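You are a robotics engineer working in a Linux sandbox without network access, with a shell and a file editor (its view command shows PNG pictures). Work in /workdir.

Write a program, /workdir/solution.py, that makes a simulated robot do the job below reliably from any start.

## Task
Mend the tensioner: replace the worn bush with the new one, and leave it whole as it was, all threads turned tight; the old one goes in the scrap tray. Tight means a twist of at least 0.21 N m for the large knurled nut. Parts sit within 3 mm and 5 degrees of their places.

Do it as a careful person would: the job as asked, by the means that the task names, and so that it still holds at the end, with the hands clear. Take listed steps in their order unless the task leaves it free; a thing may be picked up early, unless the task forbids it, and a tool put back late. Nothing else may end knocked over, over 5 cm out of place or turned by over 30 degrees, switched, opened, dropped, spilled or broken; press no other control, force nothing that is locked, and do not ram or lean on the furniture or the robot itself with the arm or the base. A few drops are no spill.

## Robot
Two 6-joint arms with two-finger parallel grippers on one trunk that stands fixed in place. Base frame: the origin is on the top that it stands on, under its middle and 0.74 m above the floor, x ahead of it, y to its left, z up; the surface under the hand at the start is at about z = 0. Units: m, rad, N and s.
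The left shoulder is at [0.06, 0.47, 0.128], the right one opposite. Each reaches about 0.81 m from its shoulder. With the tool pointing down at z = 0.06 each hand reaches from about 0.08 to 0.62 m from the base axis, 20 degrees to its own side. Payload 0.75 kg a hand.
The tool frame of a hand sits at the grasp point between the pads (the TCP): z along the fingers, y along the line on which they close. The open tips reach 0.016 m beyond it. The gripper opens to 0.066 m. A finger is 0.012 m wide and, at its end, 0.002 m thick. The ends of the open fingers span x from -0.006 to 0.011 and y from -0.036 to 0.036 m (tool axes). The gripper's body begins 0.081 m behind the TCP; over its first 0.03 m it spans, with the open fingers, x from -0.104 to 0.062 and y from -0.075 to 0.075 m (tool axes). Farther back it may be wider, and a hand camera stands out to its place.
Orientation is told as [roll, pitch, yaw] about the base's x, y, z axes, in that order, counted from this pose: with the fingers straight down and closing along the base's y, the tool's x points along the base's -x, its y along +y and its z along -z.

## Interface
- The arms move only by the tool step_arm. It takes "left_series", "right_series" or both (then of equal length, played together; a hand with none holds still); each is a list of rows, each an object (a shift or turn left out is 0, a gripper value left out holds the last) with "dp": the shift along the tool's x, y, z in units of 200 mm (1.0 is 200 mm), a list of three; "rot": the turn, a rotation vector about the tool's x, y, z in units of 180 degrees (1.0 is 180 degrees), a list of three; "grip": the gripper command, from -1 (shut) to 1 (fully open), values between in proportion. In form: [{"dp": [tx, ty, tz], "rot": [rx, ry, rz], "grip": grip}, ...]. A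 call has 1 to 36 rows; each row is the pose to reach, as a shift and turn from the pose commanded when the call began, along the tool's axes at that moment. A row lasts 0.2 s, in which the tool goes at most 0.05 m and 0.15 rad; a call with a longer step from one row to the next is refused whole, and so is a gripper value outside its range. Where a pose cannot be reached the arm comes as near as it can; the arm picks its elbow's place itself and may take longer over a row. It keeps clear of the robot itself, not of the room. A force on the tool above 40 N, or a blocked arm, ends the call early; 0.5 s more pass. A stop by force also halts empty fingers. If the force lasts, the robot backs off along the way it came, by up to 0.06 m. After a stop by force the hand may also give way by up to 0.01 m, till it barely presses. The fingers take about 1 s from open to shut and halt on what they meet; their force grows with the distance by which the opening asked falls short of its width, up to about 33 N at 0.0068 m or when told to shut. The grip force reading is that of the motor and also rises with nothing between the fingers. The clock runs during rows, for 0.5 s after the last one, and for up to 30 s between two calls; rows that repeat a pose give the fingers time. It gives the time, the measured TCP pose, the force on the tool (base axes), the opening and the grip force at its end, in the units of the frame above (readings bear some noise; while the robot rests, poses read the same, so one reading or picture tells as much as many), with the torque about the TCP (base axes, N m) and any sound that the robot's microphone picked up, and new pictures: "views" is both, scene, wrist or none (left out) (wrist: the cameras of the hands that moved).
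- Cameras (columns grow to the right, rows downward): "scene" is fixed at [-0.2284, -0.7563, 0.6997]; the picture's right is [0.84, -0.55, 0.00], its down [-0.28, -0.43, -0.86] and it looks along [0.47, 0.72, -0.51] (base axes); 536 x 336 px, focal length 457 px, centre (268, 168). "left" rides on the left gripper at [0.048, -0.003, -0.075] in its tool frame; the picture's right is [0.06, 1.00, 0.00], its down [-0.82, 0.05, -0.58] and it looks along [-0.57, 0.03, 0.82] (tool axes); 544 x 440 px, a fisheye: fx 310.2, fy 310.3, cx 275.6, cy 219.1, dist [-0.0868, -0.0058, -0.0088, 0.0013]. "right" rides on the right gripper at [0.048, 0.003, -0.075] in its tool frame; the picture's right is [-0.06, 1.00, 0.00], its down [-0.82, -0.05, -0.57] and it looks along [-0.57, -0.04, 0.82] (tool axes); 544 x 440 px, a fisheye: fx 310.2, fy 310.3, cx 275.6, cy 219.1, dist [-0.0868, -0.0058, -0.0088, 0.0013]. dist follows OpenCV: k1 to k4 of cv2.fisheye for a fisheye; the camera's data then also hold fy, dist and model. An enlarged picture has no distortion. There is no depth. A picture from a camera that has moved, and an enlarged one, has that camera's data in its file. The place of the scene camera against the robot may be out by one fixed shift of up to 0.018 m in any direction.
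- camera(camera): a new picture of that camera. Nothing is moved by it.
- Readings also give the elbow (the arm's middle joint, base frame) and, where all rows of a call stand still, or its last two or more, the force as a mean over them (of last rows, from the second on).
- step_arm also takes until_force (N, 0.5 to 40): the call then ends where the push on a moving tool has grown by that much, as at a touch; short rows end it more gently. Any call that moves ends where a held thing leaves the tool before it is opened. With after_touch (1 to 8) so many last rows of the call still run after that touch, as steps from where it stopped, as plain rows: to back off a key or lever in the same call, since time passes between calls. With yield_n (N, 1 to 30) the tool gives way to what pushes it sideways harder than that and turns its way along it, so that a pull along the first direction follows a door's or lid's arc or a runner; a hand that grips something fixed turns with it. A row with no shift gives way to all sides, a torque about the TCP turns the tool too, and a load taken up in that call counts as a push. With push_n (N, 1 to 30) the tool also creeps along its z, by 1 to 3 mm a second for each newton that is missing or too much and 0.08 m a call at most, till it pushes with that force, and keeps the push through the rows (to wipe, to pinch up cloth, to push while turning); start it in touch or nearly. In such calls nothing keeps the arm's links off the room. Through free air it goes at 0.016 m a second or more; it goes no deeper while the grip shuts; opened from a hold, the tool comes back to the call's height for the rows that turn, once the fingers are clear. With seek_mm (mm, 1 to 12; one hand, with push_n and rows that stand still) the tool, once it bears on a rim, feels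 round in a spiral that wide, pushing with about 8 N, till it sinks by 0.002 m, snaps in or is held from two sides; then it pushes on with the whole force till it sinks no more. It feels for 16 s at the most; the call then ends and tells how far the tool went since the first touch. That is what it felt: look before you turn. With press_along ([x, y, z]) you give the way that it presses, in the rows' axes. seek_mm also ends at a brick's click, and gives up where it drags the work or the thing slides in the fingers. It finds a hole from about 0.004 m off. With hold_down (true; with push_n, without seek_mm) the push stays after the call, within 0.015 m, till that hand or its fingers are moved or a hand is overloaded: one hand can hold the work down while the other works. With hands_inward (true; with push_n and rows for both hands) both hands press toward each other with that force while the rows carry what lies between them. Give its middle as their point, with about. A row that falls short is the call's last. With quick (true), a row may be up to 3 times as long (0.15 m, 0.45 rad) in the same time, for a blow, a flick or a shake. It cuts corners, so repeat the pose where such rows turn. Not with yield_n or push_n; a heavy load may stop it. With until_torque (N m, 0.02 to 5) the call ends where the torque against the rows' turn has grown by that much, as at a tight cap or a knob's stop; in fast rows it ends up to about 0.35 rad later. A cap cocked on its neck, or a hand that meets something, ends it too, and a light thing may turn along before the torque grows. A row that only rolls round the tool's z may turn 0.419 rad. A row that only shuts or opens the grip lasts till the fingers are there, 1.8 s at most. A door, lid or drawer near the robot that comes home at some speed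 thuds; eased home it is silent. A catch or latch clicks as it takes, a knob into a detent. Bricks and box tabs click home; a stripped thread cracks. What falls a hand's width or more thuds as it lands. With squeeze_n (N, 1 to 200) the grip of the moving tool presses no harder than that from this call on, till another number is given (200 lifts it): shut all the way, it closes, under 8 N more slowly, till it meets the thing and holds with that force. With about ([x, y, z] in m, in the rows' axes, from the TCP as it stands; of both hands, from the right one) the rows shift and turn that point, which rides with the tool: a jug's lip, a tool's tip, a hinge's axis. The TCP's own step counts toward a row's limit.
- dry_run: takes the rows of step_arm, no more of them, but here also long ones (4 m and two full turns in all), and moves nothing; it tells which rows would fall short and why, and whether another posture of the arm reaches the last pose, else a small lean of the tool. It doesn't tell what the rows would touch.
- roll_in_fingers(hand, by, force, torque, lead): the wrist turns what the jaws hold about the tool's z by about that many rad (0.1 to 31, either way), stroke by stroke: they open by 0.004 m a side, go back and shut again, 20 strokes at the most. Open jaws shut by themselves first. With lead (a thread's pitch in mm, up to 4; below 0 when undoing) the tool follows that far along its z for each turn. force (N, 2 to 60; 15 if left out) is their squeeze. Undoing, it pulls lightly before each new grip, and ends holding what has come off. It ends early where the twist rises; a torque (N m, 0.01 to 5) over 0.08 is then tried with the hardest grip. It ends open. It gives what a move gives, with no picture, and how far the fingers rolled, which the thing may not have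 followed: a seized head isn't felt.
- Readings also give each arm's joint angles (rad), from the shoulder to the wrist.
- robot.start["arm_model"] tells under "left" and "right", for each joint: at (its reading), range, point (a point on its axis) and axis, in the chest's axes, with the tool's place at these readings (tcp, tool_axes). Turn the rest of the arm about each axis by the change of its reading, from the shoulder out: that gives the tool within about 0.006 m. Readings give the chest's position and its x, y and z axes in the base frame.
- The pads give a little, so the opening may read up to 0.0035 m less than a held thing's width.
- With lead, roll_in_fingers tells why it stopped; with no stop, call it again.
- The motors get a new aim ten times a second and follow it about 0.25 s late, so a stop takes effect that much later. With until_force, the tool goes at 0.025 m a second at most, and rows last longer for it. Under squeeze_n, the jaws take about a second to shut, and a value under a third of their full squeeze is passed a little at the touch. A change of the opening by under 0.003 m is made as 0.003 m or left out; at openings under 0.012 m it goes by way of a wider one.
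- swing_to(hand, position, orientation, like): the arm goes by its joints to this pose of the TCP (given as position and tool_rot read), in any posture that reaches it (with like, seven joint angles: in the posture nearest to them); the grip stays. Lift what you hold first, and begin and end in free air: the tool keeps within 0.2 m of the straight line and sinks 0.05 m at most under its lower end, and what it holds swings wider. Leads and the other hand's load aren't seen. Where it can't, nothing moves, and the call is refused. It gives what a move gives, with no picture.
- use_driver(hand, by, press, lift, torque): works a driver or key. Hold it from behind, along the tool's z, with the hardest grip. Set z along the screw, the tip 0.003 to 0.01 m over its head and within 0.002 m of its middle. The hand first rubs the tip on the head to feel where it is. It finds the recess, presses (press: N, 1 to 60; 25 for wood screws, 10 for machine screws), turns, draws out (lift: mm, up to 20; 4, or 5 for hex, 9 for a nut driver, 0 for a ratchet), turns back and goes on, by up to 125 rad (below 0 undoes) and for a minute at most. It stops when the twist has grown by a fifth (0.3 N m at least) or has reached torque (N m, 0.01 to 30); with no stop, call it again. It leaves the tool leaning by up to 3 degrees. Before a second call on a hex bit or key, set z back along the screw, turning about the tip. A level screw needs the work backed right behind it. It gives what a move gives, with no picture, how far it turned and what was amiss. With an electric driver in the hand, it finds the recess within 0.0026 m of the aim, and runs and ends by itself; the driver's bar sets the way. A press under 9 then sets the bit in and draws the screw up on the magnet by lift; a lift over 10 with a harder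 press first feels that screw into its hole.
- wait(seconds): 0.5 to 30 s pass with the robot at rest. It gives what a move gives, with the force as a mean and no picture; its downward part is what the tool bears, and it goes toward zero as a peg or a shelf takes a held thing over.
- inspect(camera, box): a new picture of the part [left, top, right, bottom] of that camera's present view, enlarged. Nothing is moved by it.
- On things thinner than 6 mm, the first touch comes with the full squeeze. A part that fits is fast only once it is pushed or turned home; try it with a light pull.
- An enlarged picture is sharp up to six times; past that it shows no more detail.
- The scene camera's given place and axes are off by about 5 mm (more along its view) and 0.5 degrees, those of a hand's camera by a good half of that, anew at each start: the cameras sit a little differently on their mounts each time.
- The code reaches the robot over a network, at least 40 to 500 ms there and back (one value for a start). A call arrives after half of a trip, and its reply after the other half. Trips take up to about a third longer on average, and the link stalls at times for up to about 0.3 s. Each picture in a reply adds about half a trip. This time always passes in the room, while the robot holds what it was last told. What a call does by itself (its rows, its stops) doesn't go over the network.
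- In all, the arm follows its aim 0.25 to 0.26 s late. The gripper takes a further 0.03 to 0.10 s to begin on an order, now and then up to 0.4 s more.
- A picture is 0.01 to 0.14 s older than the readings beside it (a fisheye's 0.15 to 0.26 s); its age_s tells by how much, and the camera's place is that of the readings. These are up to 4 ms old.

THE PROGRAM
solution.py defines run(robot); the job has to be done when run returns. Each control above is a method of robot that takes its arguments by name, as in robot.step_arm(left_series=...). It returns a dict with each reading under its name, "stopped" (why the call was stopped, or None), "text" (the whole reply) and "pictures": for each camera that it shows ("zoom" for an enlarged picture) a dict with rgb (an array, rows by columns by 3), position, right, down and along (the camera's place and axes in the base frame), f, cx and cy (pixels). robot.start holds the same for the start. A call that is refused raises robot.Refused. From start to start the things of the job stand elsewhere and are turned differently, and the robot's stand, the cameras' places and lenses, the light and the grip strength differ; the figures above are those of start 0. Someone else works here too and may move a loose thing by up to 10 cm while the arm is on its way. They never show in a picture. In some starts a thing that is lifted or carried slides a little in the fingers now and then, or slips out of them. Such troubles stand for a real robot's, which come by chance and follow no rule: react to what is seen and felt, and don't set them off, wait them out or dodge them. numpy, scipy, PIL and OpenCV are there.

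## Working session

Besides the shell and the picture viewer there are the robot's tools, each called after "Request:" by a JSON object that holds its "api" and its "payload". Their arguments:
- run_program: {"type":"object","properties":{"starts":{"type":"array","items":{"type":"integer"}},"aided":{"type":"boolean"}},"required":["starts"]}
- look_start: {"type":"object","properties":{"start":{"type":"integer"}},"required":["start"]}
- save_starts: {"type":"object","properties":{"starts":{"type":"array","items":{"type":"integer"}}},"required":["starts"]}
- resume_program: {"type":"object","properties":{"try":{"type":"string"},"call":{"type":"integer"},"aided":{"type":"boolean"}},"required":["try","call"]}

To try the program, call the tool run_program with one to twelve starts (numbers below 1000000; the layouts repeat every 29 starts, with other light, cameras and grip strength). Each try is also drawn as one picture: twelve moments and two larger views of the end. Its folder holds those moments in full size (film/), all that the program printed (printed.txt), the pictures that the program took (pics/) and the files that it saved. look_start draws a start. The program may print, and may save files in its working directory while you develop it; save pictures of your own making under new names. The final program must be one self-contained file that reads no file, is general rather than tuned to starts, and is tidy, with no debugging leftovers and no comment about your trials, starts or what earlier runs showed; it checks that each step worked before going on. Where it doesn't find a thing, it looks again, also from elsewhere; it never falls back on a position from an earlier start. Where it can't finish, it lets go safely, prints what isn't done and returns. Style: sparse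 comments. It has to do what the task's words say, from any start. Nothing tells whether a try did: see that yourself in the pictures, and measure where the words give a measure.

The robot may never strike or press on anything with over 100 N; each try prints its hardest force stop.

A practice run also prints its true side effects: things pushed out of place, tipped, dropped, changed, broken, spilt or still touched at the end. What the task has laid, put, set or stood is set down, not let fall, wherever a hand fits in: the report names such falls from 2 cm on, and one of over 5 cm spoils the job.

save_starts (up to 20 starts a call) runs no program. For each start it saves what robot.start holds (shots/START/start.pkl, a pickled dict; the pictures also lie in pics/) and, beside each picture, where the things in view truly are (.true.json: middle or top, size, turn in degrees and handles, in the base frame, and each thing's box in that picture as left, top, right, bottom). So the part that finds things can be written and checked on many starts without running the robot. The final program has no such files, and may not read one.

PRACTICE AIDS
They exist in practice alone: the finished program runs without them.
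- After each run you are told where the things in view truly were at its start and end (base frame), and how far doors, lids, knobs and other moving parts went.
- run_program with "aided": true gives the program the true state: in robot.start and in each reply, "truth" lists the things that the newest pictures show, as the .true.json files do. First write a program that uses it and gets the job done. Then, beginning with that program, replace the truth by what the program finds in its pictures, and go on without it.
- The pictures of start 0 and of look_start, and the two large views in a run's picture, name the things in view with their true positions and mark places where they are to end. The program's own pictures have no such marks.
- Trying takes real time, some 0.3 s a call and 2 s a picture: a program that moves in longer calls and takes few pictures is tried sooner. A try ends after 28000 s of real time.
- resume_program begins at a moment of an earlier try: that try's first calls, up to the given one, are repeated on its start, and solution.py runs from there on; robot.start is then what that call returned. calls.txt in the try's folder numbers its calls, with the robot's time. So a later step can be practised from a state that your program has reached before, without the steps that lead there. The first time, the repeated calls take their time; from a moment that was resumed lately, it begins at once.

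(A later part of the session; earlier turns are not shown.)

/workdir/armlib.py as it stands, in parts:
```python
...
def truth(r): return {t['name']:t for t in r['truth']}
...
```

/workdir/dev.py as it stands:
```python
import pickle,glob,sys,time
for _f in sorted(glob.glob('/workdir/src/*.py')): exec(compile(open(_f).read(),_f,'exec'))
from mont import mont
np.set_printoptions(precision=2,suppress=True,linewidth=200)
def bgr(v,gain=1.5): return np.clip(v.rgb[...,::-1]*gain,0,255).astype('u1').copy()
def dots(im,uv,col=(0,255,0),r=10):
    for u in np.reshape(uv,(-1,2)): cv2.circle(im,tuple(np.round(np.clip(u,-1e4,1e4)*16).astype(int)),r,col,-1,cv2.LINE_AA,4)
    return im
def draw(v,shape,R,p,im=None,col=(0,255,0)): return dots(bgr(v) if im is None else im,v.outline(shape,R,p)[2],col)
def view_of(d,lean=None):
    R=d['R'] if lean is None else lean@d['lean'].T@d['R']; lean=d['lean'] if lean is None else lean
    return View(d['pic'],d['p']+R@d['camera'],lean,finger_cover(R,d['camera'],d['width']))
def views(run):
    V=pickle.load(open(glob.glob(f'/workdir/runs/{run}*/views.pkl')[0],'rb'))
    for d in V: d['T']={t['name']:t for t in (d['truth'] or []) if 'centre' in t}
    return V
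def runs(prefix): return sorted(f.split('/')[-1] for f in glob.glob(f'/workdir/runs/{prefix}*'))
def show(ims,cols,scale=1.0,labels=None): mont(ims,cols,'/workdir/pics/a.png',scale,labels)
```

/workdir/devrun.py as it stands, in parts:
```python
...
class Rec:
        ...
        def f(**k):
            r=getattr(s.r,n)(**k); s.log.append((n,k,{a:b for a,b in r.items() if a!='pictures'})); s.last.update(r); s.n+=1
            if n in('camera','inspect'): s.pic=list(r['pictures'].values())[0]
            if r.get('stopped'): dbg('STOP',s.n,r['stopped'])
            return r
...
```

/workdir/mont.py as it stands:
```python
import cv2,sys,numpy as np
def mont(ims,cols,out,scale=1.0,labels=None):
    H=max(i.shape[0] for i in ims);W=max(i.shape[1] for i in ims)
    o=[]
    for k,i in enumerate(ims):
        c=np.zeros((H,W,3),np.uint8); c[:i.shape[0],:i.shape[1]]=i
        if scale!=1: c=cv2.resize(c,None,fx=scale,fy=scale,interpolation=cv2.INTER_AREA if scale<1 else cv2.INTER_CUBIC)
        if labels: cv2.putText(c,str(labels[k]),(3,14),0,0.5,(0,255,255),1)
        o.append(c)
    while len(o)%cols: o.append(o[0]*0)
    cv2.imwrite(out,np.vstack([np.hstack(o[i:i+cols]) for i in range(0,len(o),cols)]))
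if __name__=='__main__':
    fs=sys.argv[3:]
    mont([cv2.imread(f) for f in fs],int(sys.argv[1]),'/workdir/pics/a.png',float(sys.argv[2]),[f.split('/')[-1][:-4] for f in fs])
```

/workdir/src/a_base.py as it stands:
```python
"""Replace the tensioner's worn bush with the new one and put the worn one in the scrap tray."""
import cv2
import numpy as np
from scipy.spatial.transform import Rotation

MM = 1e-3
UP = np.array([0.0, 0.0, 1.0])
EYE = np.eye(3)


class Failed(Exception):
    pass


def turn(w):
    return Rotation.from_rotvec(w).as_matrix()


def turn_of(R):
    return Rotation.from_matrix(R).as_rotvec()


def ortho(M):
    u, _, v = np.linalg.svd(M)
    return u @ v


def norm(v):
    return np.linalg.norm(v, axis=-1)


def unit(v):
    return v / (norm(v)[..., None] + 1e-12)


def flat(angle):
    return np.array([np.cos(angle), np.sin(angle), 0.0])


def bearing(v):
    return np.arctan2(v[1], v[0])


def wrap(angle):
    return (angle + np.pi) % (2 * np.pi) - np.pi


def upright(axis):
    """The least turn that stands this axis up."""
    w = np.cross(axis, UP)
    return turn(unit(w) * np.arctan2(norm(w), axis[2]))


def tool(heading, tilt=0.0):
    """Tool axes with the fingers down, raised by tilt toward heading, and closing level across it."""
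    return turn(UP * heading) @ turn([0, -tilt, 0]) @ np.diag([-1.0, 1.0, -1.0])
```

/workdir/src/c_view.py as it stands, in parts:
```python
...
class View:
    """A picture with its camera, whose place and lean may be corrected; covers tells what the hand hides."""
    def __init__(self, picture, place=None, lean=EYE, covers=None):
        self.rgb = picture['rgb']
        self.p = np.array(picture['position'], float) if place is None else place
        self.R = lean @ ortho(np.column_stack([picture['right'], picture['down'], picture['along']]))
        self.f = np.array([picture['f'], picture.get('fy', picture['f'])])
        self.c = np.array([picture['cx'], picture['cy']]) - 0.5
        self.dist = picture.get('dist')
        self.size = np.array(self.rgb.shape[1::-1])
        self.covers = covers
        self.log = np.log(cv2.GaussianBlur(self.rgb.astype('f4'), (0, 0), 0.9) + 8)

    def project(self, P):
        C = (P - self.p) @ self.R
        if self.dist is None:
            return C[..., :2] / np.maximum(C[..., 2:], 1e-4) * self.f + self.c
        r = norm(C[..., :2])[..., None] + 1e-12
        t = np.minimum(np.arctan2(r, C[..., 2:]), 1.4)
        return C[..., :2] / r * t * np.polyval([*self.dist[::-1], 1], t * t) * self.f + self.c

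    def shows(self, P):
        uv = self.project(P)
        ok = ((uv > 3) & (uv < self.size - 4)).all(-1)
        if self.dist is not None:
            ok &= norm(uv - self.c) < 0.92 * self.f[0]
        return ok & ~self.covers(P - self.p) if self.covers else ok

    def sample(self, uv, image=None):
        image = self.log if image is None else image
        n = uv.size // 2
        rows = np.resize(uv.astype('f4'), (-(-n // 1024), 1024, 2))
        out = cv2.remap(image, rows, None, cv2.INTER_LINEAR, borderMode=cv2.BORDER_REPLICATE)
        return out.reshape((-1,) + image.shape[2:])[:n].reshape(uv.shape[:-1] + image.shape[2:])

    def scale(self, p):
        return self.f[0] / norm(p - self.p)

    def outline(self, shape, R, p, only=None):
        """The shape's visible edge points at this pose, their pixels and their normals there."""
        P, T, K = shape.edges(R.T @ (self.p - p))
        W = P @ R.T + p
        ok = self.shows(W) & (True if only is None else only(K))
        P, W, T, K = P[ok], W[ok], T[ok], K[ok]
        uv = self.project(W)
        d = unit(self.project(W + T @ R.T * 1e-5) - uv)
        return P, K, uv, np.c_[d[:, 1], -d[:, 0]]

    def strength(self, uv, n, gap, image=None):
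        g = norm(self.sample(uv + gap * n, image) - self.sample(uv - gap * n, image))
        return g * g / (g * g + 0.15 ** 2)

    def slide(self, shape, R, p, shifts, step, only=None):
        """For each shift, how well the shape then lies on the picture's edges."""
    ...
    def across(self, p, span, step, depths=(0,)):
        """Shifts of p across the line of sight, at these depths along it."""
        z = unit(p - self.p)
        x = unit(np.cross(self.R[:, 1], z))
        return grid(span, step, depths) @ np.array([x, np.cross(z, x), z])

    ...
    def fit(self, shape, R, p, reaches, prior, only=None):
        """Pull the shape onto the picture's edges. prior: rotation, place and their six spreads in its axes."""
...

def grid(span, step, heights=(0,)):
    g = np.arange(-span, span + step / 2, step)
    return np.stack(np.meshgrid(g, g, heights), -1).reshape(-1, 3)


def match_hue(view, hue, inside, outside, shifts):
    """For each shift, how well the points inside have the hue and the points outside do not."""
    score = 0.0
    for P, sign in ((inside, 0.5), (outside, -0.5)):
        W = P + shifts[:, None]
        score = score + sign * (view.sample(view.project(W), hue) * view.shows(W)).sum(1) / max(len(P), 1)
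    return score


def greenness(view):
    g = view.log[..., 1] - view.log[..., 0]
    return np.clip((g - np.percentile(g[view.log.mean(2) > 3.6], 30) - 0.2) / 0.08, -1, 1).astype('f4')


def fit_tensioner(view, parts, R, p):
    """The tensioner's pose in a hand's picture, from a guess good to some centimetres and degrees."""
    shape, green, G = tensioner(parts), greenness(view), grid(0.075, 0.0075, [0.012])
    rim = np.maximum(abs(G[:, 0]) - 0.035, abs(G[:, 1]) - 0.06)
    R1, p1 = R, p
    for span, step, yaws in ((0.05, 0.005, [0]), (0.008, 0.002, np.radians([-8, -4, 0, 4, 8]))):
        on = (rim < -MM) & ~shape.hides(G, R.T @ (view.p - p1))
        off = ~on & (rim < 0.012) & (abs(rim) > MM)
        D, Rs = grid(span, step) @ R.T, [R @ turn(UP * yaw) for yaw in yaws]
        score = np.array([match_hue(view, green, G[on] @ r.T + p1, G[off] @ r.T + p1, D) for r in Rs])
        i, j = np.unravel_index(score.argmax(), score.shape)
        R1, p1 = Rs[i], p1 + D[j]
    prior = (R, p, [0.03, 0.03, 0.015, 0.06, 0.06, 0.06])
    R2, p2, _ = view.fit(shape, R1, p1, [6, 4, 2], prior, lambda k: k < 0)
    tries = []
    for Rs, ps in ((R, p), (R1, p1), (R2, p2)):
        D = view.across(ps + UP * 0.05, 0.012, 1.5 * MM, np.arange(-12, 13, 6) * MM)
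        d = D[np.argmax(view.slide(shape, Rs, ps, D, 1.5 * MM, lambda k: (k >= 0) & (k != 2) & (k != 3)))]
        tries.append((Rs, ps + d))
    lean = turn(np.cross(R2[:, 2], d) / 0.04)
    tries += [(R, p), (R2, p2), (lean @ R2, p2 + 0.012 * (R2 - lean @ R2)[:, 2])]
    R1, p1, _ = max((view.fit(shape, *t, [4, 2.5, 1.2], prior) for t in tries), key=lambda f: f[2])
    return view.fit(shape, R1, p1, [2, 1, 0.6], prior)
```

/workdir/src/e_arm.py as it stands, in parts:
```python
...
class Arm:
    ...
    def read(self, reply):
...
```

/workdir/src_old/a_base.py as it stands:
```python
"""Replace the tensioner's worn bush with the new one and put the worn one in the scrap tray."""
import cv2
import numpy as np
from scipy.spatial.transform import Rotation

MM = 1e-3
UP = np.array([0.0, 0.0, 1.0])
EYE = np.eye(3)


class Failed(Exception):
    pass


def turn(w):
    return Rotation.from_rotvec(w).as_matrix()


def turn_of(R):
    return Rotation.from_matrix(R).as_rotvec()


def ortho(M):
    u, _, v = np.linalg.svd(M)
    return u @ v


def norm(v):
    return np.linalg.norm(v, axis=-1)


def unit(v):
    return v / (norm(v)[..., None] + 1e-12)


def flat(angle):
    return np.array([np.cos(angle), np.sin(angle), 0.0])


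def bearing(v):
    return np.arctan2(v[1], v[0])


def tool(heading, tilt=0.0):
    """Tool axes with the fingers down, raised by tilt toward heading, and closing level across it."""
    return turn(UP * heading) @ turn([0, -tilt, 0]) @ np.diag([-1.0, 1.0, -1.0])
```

View /workdir/pics/a.png

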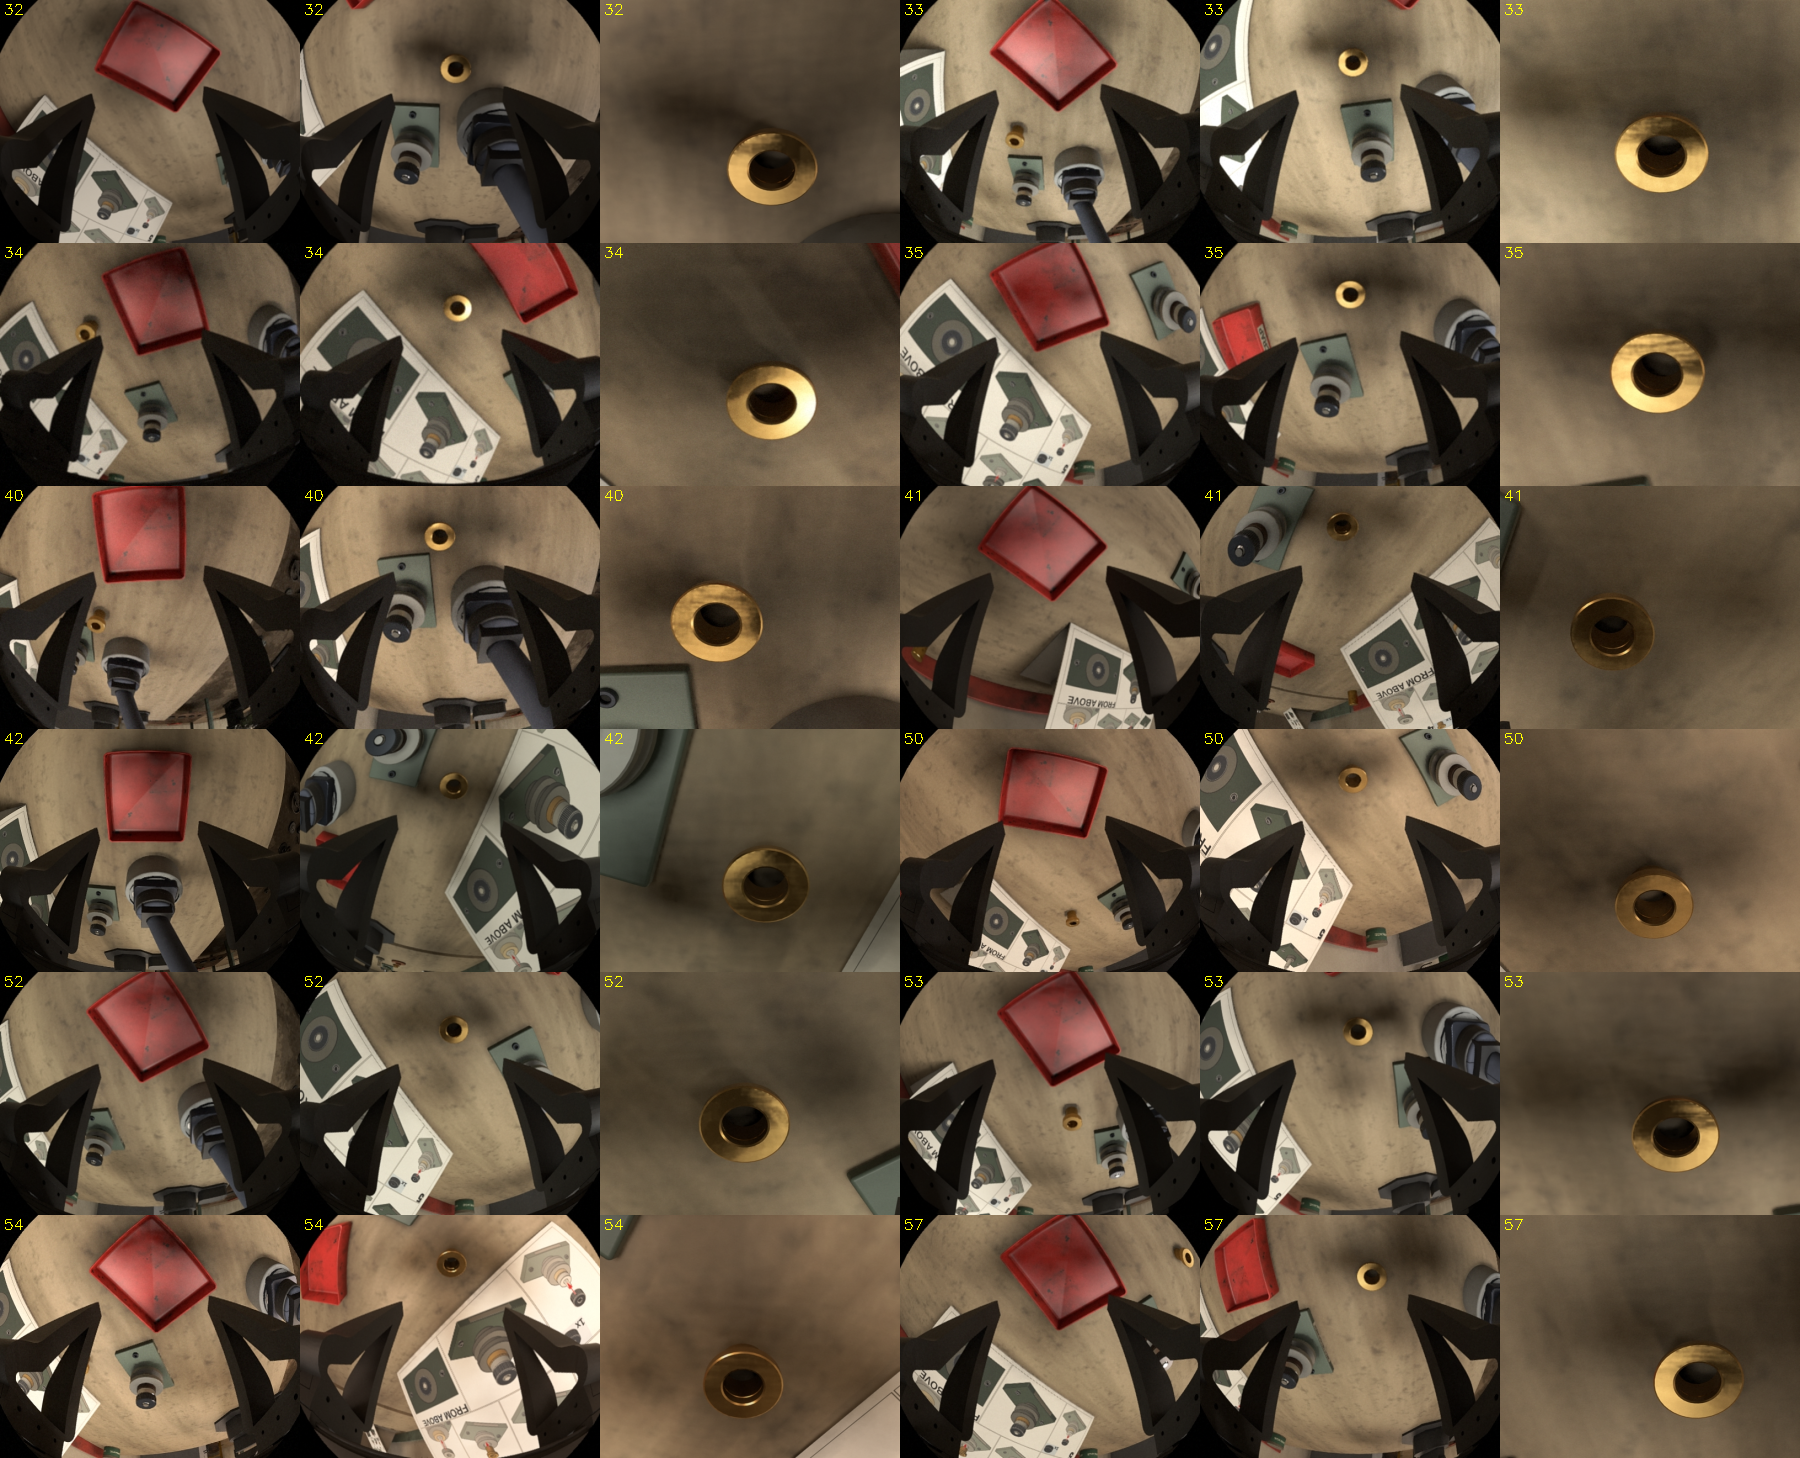

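```bash
cd /workdir && python3 - <<'EOF'
from dev import *
G=grid(0.2,0.005)+[0.15,0,0]
ims=[]
for r in runs('025'):
    V=views(r); out=r[-2:]
    for d in V[:2]:
        v=view_of(d); ch=np.dstack([v.log[...,0]-v.log[...,1],v.log[...,1]-v.log[...,2]])
        ok=v.shows(G); t=np.median(v.sample(v.project(G[ok]),ch),0); out+=' '+d['side'][0]+str(t)
        T=V[0]['T']|V[1]['T']
        ch=ch-t
        for n,rad in(('new bush',0.035),('scrap tray',0.03),('jockey pulley',0.06)):
            if n not in d['T']: continue
            P=grid(rad,0.002)+np.array(T[n]['centre']); P=P[v.shows(P)]
            if len(P)<30: continue
            c=v.sample(v.project(P),ch)
            if n=='new bush': c=c[c[:,1]>np.percentile(c[:,1],90)]
            if n=='jockey pulley': c=c[c[:,0]<np.percentile(c[:,0],40)]
            out+=' '+n[:3]+str(np.median(c,0))
        if d['side']=='left': ims.append(np.dstack([np.clip(128+ch[...,0]*0,0,255),np.clip(128+ch[...,1]*300,0,255),np.clip(128+ch[...,0]*300,0,255)]).astype('u1'))
    print(out)
show(ims[:8],4,0.8)
EOF
```

```text
32 l[0.08 0.2 ] new[0.22 0.52] scr[ 0.82 -0.13] joc[-0.18 -0.12] r[0.14 0.22] new[0.22 0.46] scr[ 0.45 -0.17] joc[-0.18 -0.1 ]
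33 l[0.11 0.23] new[0.22 0.5 ] scr[ 0.88 -0.1 ] joc[-0.16 -0.11] r[0.11 0.21] new[0.21 0.51] scr[ 0.47 -0.14] joc[-0.11 -0.08]
34 l[0.06 0.18] new[0.17 0.41] scr[ 0.89 -0.11] joc[-0.17 -0.12] r[0.15 0.23] new[0.15 0.43] scr[ 0.7  -0.13] joc[-0.12 -0.1 ]
35 l[0.15 0.23] new[0.2  0.49] scr[ 0.75 -0.14] joc[-0.17 -0.12] r[0.13 0.23] new[0.18 0.45] scr[ 0.75 -0.12] joc[-0.1  -0.11]
40 l[0.12 0.23] new[0.24 0.54] scr[ 1.01 -0.06] joc[-0.17 -0.1 ] r[0.15 0.24] new[0.09 0.24] scr[ 0.77 -0.13] joc[-0.09 -0.12]
41 l[0.15 0.25] new[0.22 0.53] scr[ 0.85 -0.11] joc[-0.18 -0.12] r[0.15 0.23] new[0.2  0.45] scr[ 0.64 -0.15] joc[-0.11 -0.11]
42 l[0.11 0.24] new[0.1 0.3] scr[ 0.92 -0.08] joc[-0.17 -0.13] r[0.14 0.25] new[0.24 0.54] scr[ 0.73 -0.12] joc[-0.08 -0.09]
50 l[0.17 0.26] new[-0.01  0.03] scr[ 0.73 -0.11] joc[-0.14 -0.13] r[0.18 0.26] new[-0.    0.03] scr[ 0.39 -0.15] joc[-0.12 -0.1 ]
52 l[0.12 0.22] new[0.2  0.43] scr[ 0.87 -0.04] joc[-0.16 -0.12] r[0.12 0.24] new[0.2  0.49] scr[ 0.7  -0.15] joc[-0.09 -0.1 ]
53 l[0.15 0.23] new[0.18 0.4 ] scr[ 0.93 -0.11] joc[-0.17 -0.12] r[0.13 0.22] new[0.22 0.52] scr[ 0.59 -0.15] joc[-0.16 -0.09]
54 l[0.2  0.26] new[-0.02  0.  ] scr[ 0.87 -0.12] joc[-0.18 -0.13] r[0.16 0.24] new[0.24 0.54] scr[ 0.65 -0.13] joc[-0.1  -0.08]
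57 l[0.17 0.27] new[0.15 0.37] scr[ 0.94 -0.1 ] joc[-0.14 -0.13] r[0.15 0.24] new[0.16 0.36] scr[ 0.74 -0.14] joc[-0.17 -0.1 ]
```

View /workdir/pics/a.png

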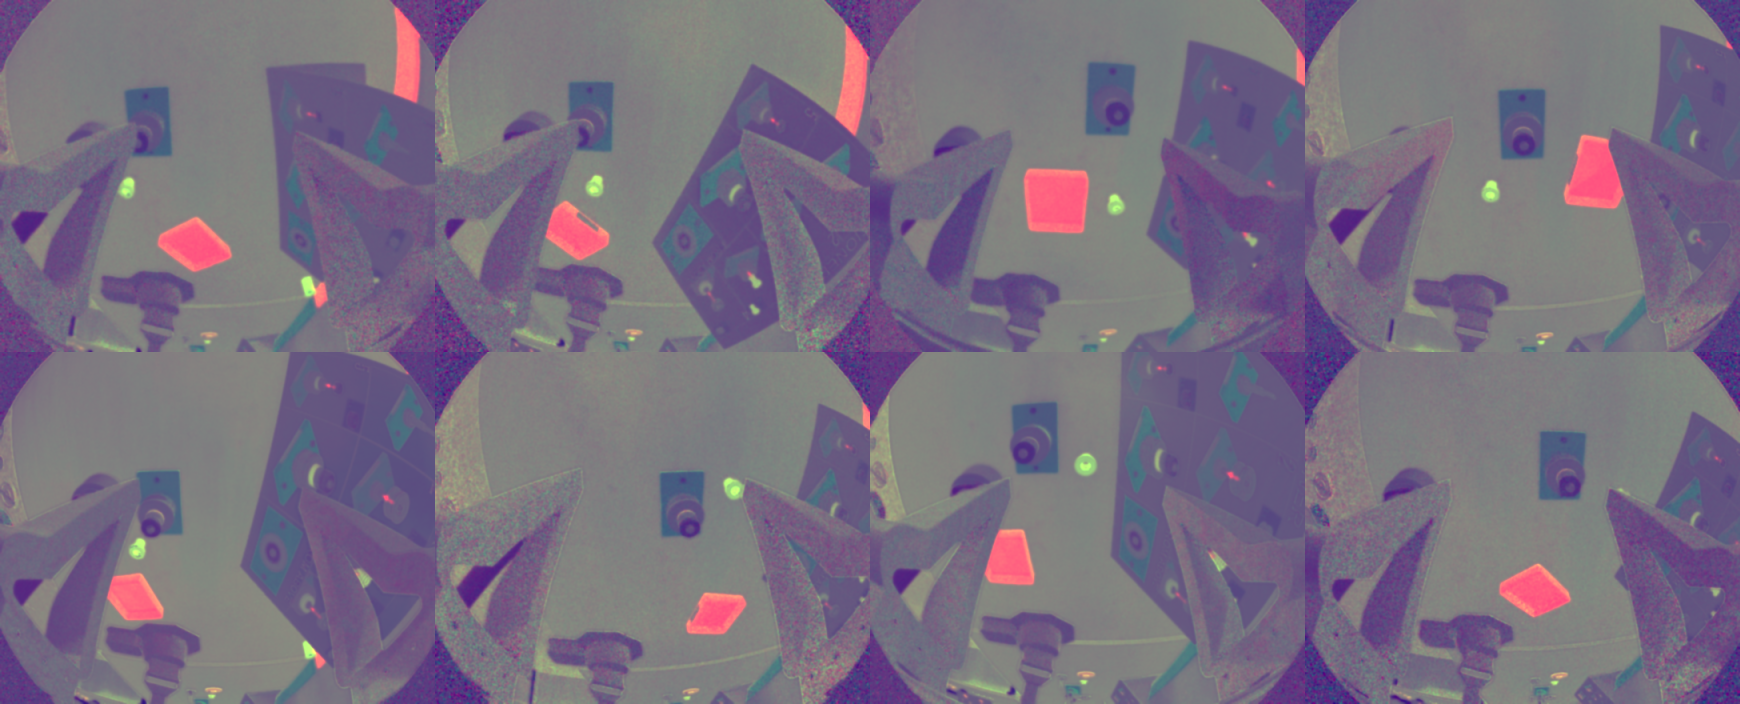

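```bash
cd /workdir && python3 - <<'EOF'
from dev import *
log=pickle.load(open('runs/010_start14/log.pkl','rb'))
P=[(i,r['pictures']) for i,(n,k,r) in enumerate(log) if n=='camera' and k['camera']=='left']
print([i for i,_ in P])
ims=[]
for i,p in [P[j] for j in (3,4,9,10,-2,-1)]:
    v=View(p['left']); l=np.log(cv2.GaussianBlur(v.rgb.astype('f4'),(0,0),1.2)+2); ch=l[...,:2]-l[...,1:]
    t=np.median(ch[20:150,150:400].reshape(-1,2),0); ch-=t
    ims+=[bgr(v,1.3),np.dstack([np.clip(128+ch[...,0]*0,0,255),np.clip(128+ch[...,1]*400,0,255),np.clip(128+ch[...,0]*400,0,255)]).astype('u1')]
def mast(v,im):
    for z,r in((0.0,0.045),(0.045,0.045),(0.09,0.035),(0.14,0.02),(0.2,0.02),(0.3,0.02)):
        a=np.linspace(0,6.28,40); P=np.c_[np.cos(a)*r-0.3*max(z-0.06,0),np.sin(a)*r,z+0*a]; dots(im,v.project(P),r=14)
    return im
for r,i in(('025_start40',3),('025_start42',2),('025_start53',5),('025_start32',5)):
    v=view_of(views(r)[i]); ims.append(mast(v,bgr(v,2)))
show(ims,4,0.85)
EOF
```

```text
[11, 18, 26, 36, 40, 50, 57, 68, 77, 87, 91, 103, 110, 121, 130, 140, 144, 156]
```

View /workdir/pics/a.png

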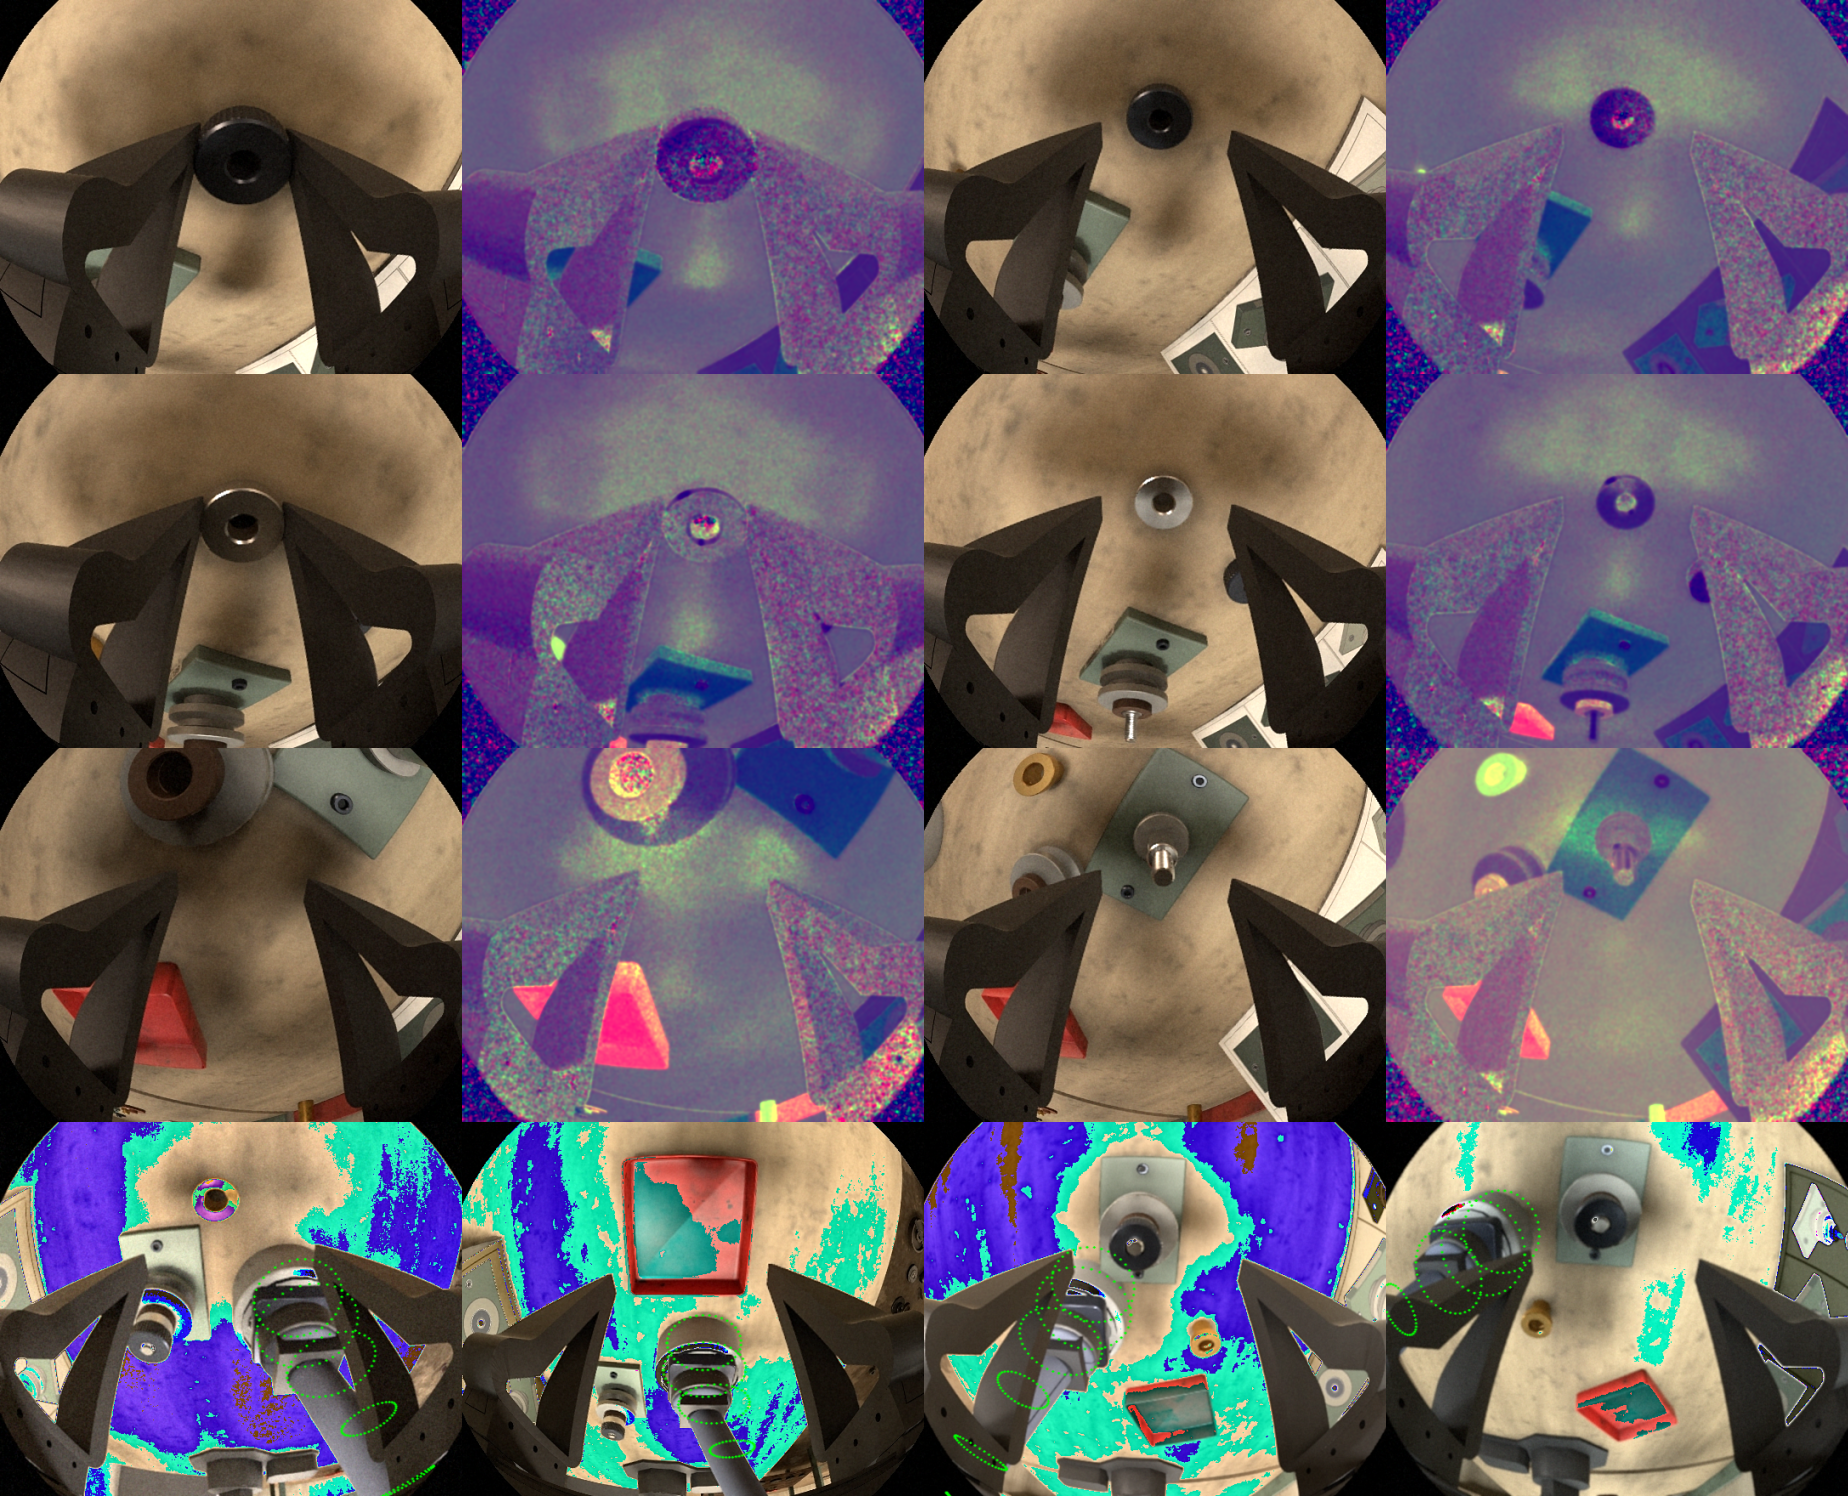

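```bash
cd /workdir
python3 - <<'EOF'
s=open('src/c_view.py').read()
s=s.replace('''        self.log = np.log(cv2.GaussianBlur(self.rgb.astype('f4'), (0, 0), 0.9) + 8)
''','''        self.log = np.log(cv2.GaussianBlur(self.rgb.astype('f4'), (0, 0), 0.9) + 8)
        self.tint = None

    def balance(self, table):
        """Tell colours against the table's, which is measured here if not given, and return that."""
        soft = cv2.GaussianBlur(self.log, (0, 0), 0.8)
        tint = np.dstack([soft[..., :2] - soft[..., 1:], soft.mean(2)])
        if table is None:
            table = np.median(self.sample(self.project(BENCH[self.shows(BENCH)]), tint), 0)
        some = tint[::4, ::4].reshape(-1, 3)
        alike = some[(norm(some[:, :2] - table[:2]) < 0.05) & (some[:, 2] > table[2] - 0.9)]
        self.tint = tint - (np.median(alike, 0) if len(alike) > 0.1 * len(some) else table)
        return table

    def colour(self, name):
        """From -1 to 1, how surely each pixel has this colour."""
        red, yellow, light = np.moveaxis(self.tint, 2, 0)
        margins = {'table': [0.075 - np.hypot(red, yellow), (light + 1.2) / 4],
                   'green': [-red - 0.09],
                   'red': [red - 0.2, 0.15 - yellow],
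                   'brass': [yellow - 0.16, 0.4 - red],
                   'brown': [red - 0.08, (-light - 0.3) / 4, yellow + 0.1],
                   'black': [(-light - 0.85) / 4, 0.06 - red],
                   'steel': [-yellow - 0.05, 0.06 - red, (light + 1.0) / 4]}[name]
        return np.clip(np.min(margins, 0) / 0.03, -1, 1).astype('f4')

    def plan(self, name, G):
        """That colour at the points of a square grid; 0 where they are out of sight."""
        side = int(np.sqrt(len(G)))
        return (self.sample(self.project(G), self.colour(name)) * self.shows(G)).reshape(side, side)

    def search(self, name, half, near, span, cell=2 * MM):
        """Up to three (score, place, yaw) of a level ring or oblong of this colour and half size on bare table."""
        G, K = grid(span + 1.4 * max(half), cell) + near, grid(round(1.5 * max(half) / cell + 9) * cell, cell)
        inside, around, side = self.plan(name, G), self.plan('table', G), int(np.sqrt(len(K)))
        yaws, scores = np.radians(np.arange(-90, 90, 6) if len(half) == 2 else [0]), []
        for yaw in yaws:
            rim = (abs(K @ turn(UP * yaw))[:, :2] - half).max(1) if len(half) == 2 else norm(K) - half
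            core, ring = (rim < -1.5 * MM) & (rim > -0.45 * max(half)), (rim > 5 * MM) & (rim < 15 * MM)
            scores.append(sum(cv2.filter2D(image, -1, (on * weight / on.sum()).reshape(side, side)).ravel()
                              for image, on, weight in ((inside, core, 0.6), (around, ring, 0.4))))
        score, found = np.where(norm(G - near) < span, np.max(scores, 0), -1), []
        for _ in range(3):
            i = score.argmax()
            found.append((score[i], G[i], yaws[np.argmax([s[i] for s in scores])]))
            score[norm(G - G[i]) < 1.5 * max(half)] = -1
        return found
''')
i=s.index('\n\n\ndef grid'); j=s.index('def match_hue')
s=s[:i]+'\n\n'+s[j:]
i=s.index('def greenness'); j=s.index('def fit_tensioner')
s=s[:i]+s[j:]
s=s.replace("greenness(view)","view.colour('green')")
s=s.replace('''pictures

class View''','''pictures

BENCH = grid(0.2, 0.01) + [0.15, 0, 0]


class View''')
s=s.rstrip()+'''


def fit_part(view, shape, R, p, spread):
    """The pose of a loose part, from a guess good to these spreads."""
    prior, tries = (R, p, spread), []
    for depth in np.linspace(-1.5, 1.5, 5) * spread[2]:
        D = view.across(p + R[:, 2] * shape.pieces[:, 2].max(), 7 * MM, MM, [depth])
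        start = p + D[np.argmax(view.slide(shape, R, p, D, MM))]
        tries.append(view.fit(shape, R, start, [2, 1.2, 0.7], prior))
    return max(tries, key=lambda f: f[2] - 0.01 * ((f[1] - p) @ R[:, 2] / spread[2]) ** 2)
'''
open('src/c_view.py','w').write(s)
s=open('src/a_base.py').read()
s=s.replace('''def upright(''','''def grid(span, step, heights=(0,)):
    g = np.arange(-span, span + step / 2, step)
    return np.stack(np.meshgrid(g, g, heights), -1).reshape(-1, 3)


def upright(''')
open('src/a_base.py','w').write(s)
EOF
cat > t3.py <<'EOF'
from dev import *
MID=np.array([0.15,0,0])
for r in runs('025'):
    V=views(r); T={}
    for d in V: T|=d['T']
    g=lambda n:np.array(T[n]['centre'])*[1,1,0]
    out=r[-2:]; tab={}
    for d in V[:2]:
        v=view_of(d); tab[d['side']]=v.balance(None); t0=time.time(); out+=' |'+d['side'][0]
        for n,col,half,z,cell in(('jockey pulley','green',(0.035,0.06),0.012,4e-3),('new bush','brass',(0.016,),0.03,2e-3),('scrap tray','red',(0.065,0.055),0.022,5e-3)):
            F=v.search(col,half,MID+UP*z,0.4,cell)
            out+=' %s %.2f/%.2f e%d'%(col[0],F[0][0],F[1][0],norm((F[0][1]-g(n))[:2])*1e3)
            if col=='green':
                R,p,sc=fit_tensioner(v,3,turn(UP*F[0][2]),F[0][1]*[1,1,0]); out+=' fit%.2f'%sc
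    print(out,'%.1fs'%(time.time()-t0))
EOF
python3 t3.py
```

```text
32 |l g 0.80/0.38 e17 fit0.56 b 0.56/0.27 e27 r 0.66/0.19 e44 |r g 0.58/0.32 e28 fit0.56 b 0.38/0.24 e26 r 0.95/0.17 e17 0.9s
33 |l g 0.74/0.24 e3 fit0.61 b 0.88/0.15 e13 r 0.67/0.17 e33 |r g 0.51/0.45 e5 fit0.55 b 0.85/0.23 e7 r 0.81/0.14 e13 0.9s
34 |l g 0.95/0.33 e27 fit0.53 b 0.86/0.23 e22 r 0.75/0.24 e51 |r g 0.64/0.29 e31 fit0.56 b 0.94/0.15 e23 r 0.77/0.17 e26 0.9s
35 |l g 0.90/0.22 e16 fit0.58 b 0.87/0.23 e21 r 0.60/0.17 e12 |r g 0.59/0.30 e16 fit0.53 b 0.94/0.23 e15 r 0.56/0.18 e26 0.9s
40 |l g 0.67/0.34 e10 fit0.64 b 0.78/0.14 e14 r 0.67/0.20 e50 |r g 0.57/0.38 e29 fit0.59 b 0.24/0.21 e25 r 0.87/0.13 e12 0.9s
41 |l g 0.86/0.22 e22 fit0.60 b 0.76/0.23 e21 r 0.67/0.18 e29 |r g 0.65/0.30 e31 fit0.58 b 0.85/0.37 e33 r 0.79/0.17 e31 0.9s
42 |l g 0.92/0.29 e8 fit0.60 b 1.00/0.15 e9 r 0.61/0.13 e23 |r g 0.55/0.30 e26 fit0.61 b 0.81/0.33 e19 r 0.70/0.12 e23 0.9s
50 |l g 0.89/0.26 e16 fit0.60 b 0.24/0.21 e48 r 0.76/0.14 e43 |r g 0.59/0.28 e18 fit0.59 b 0.24/0.23 e320 r 0.97/0.15 e17 0.9s
52 |l g 0.89/0.32 e32 fit0.59 b 0.91/0.23 e27 r 0.82/0.14 e44 |r g 0.57/0.30 e23 fit0.55 b 0.94/0.15 e15 r 0.75/0.18 e20 0.9s
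53 |l g 0.64/0.30 e18 fit0.62 b 0.93/0.13 e19 r 0.75/0.19 e59 |r g 0.50/0.30 e28 fit0.61 b 0.88/0.19 e26 r 0.74/0.16 e19 0.8s
54 |l g 0.93/0.46 e8 fit0.55 b 0.24/0.23 e277 r 0.77/0.13 e14 |r g 0.53/0.46 e363 fit0.30 b 0.85/0.32 e13 r 0.84/0.14 e9 0.9s
57 |l g 0.72/0.16 e25 fit0.60 b 0.95/0.15 e31 r 0.62/0.13 e24 |r g 0.52/0.22 e23 fit0.61 b 0.87/0.23 e40 r 0.59/0.17 e27 0.8s
```

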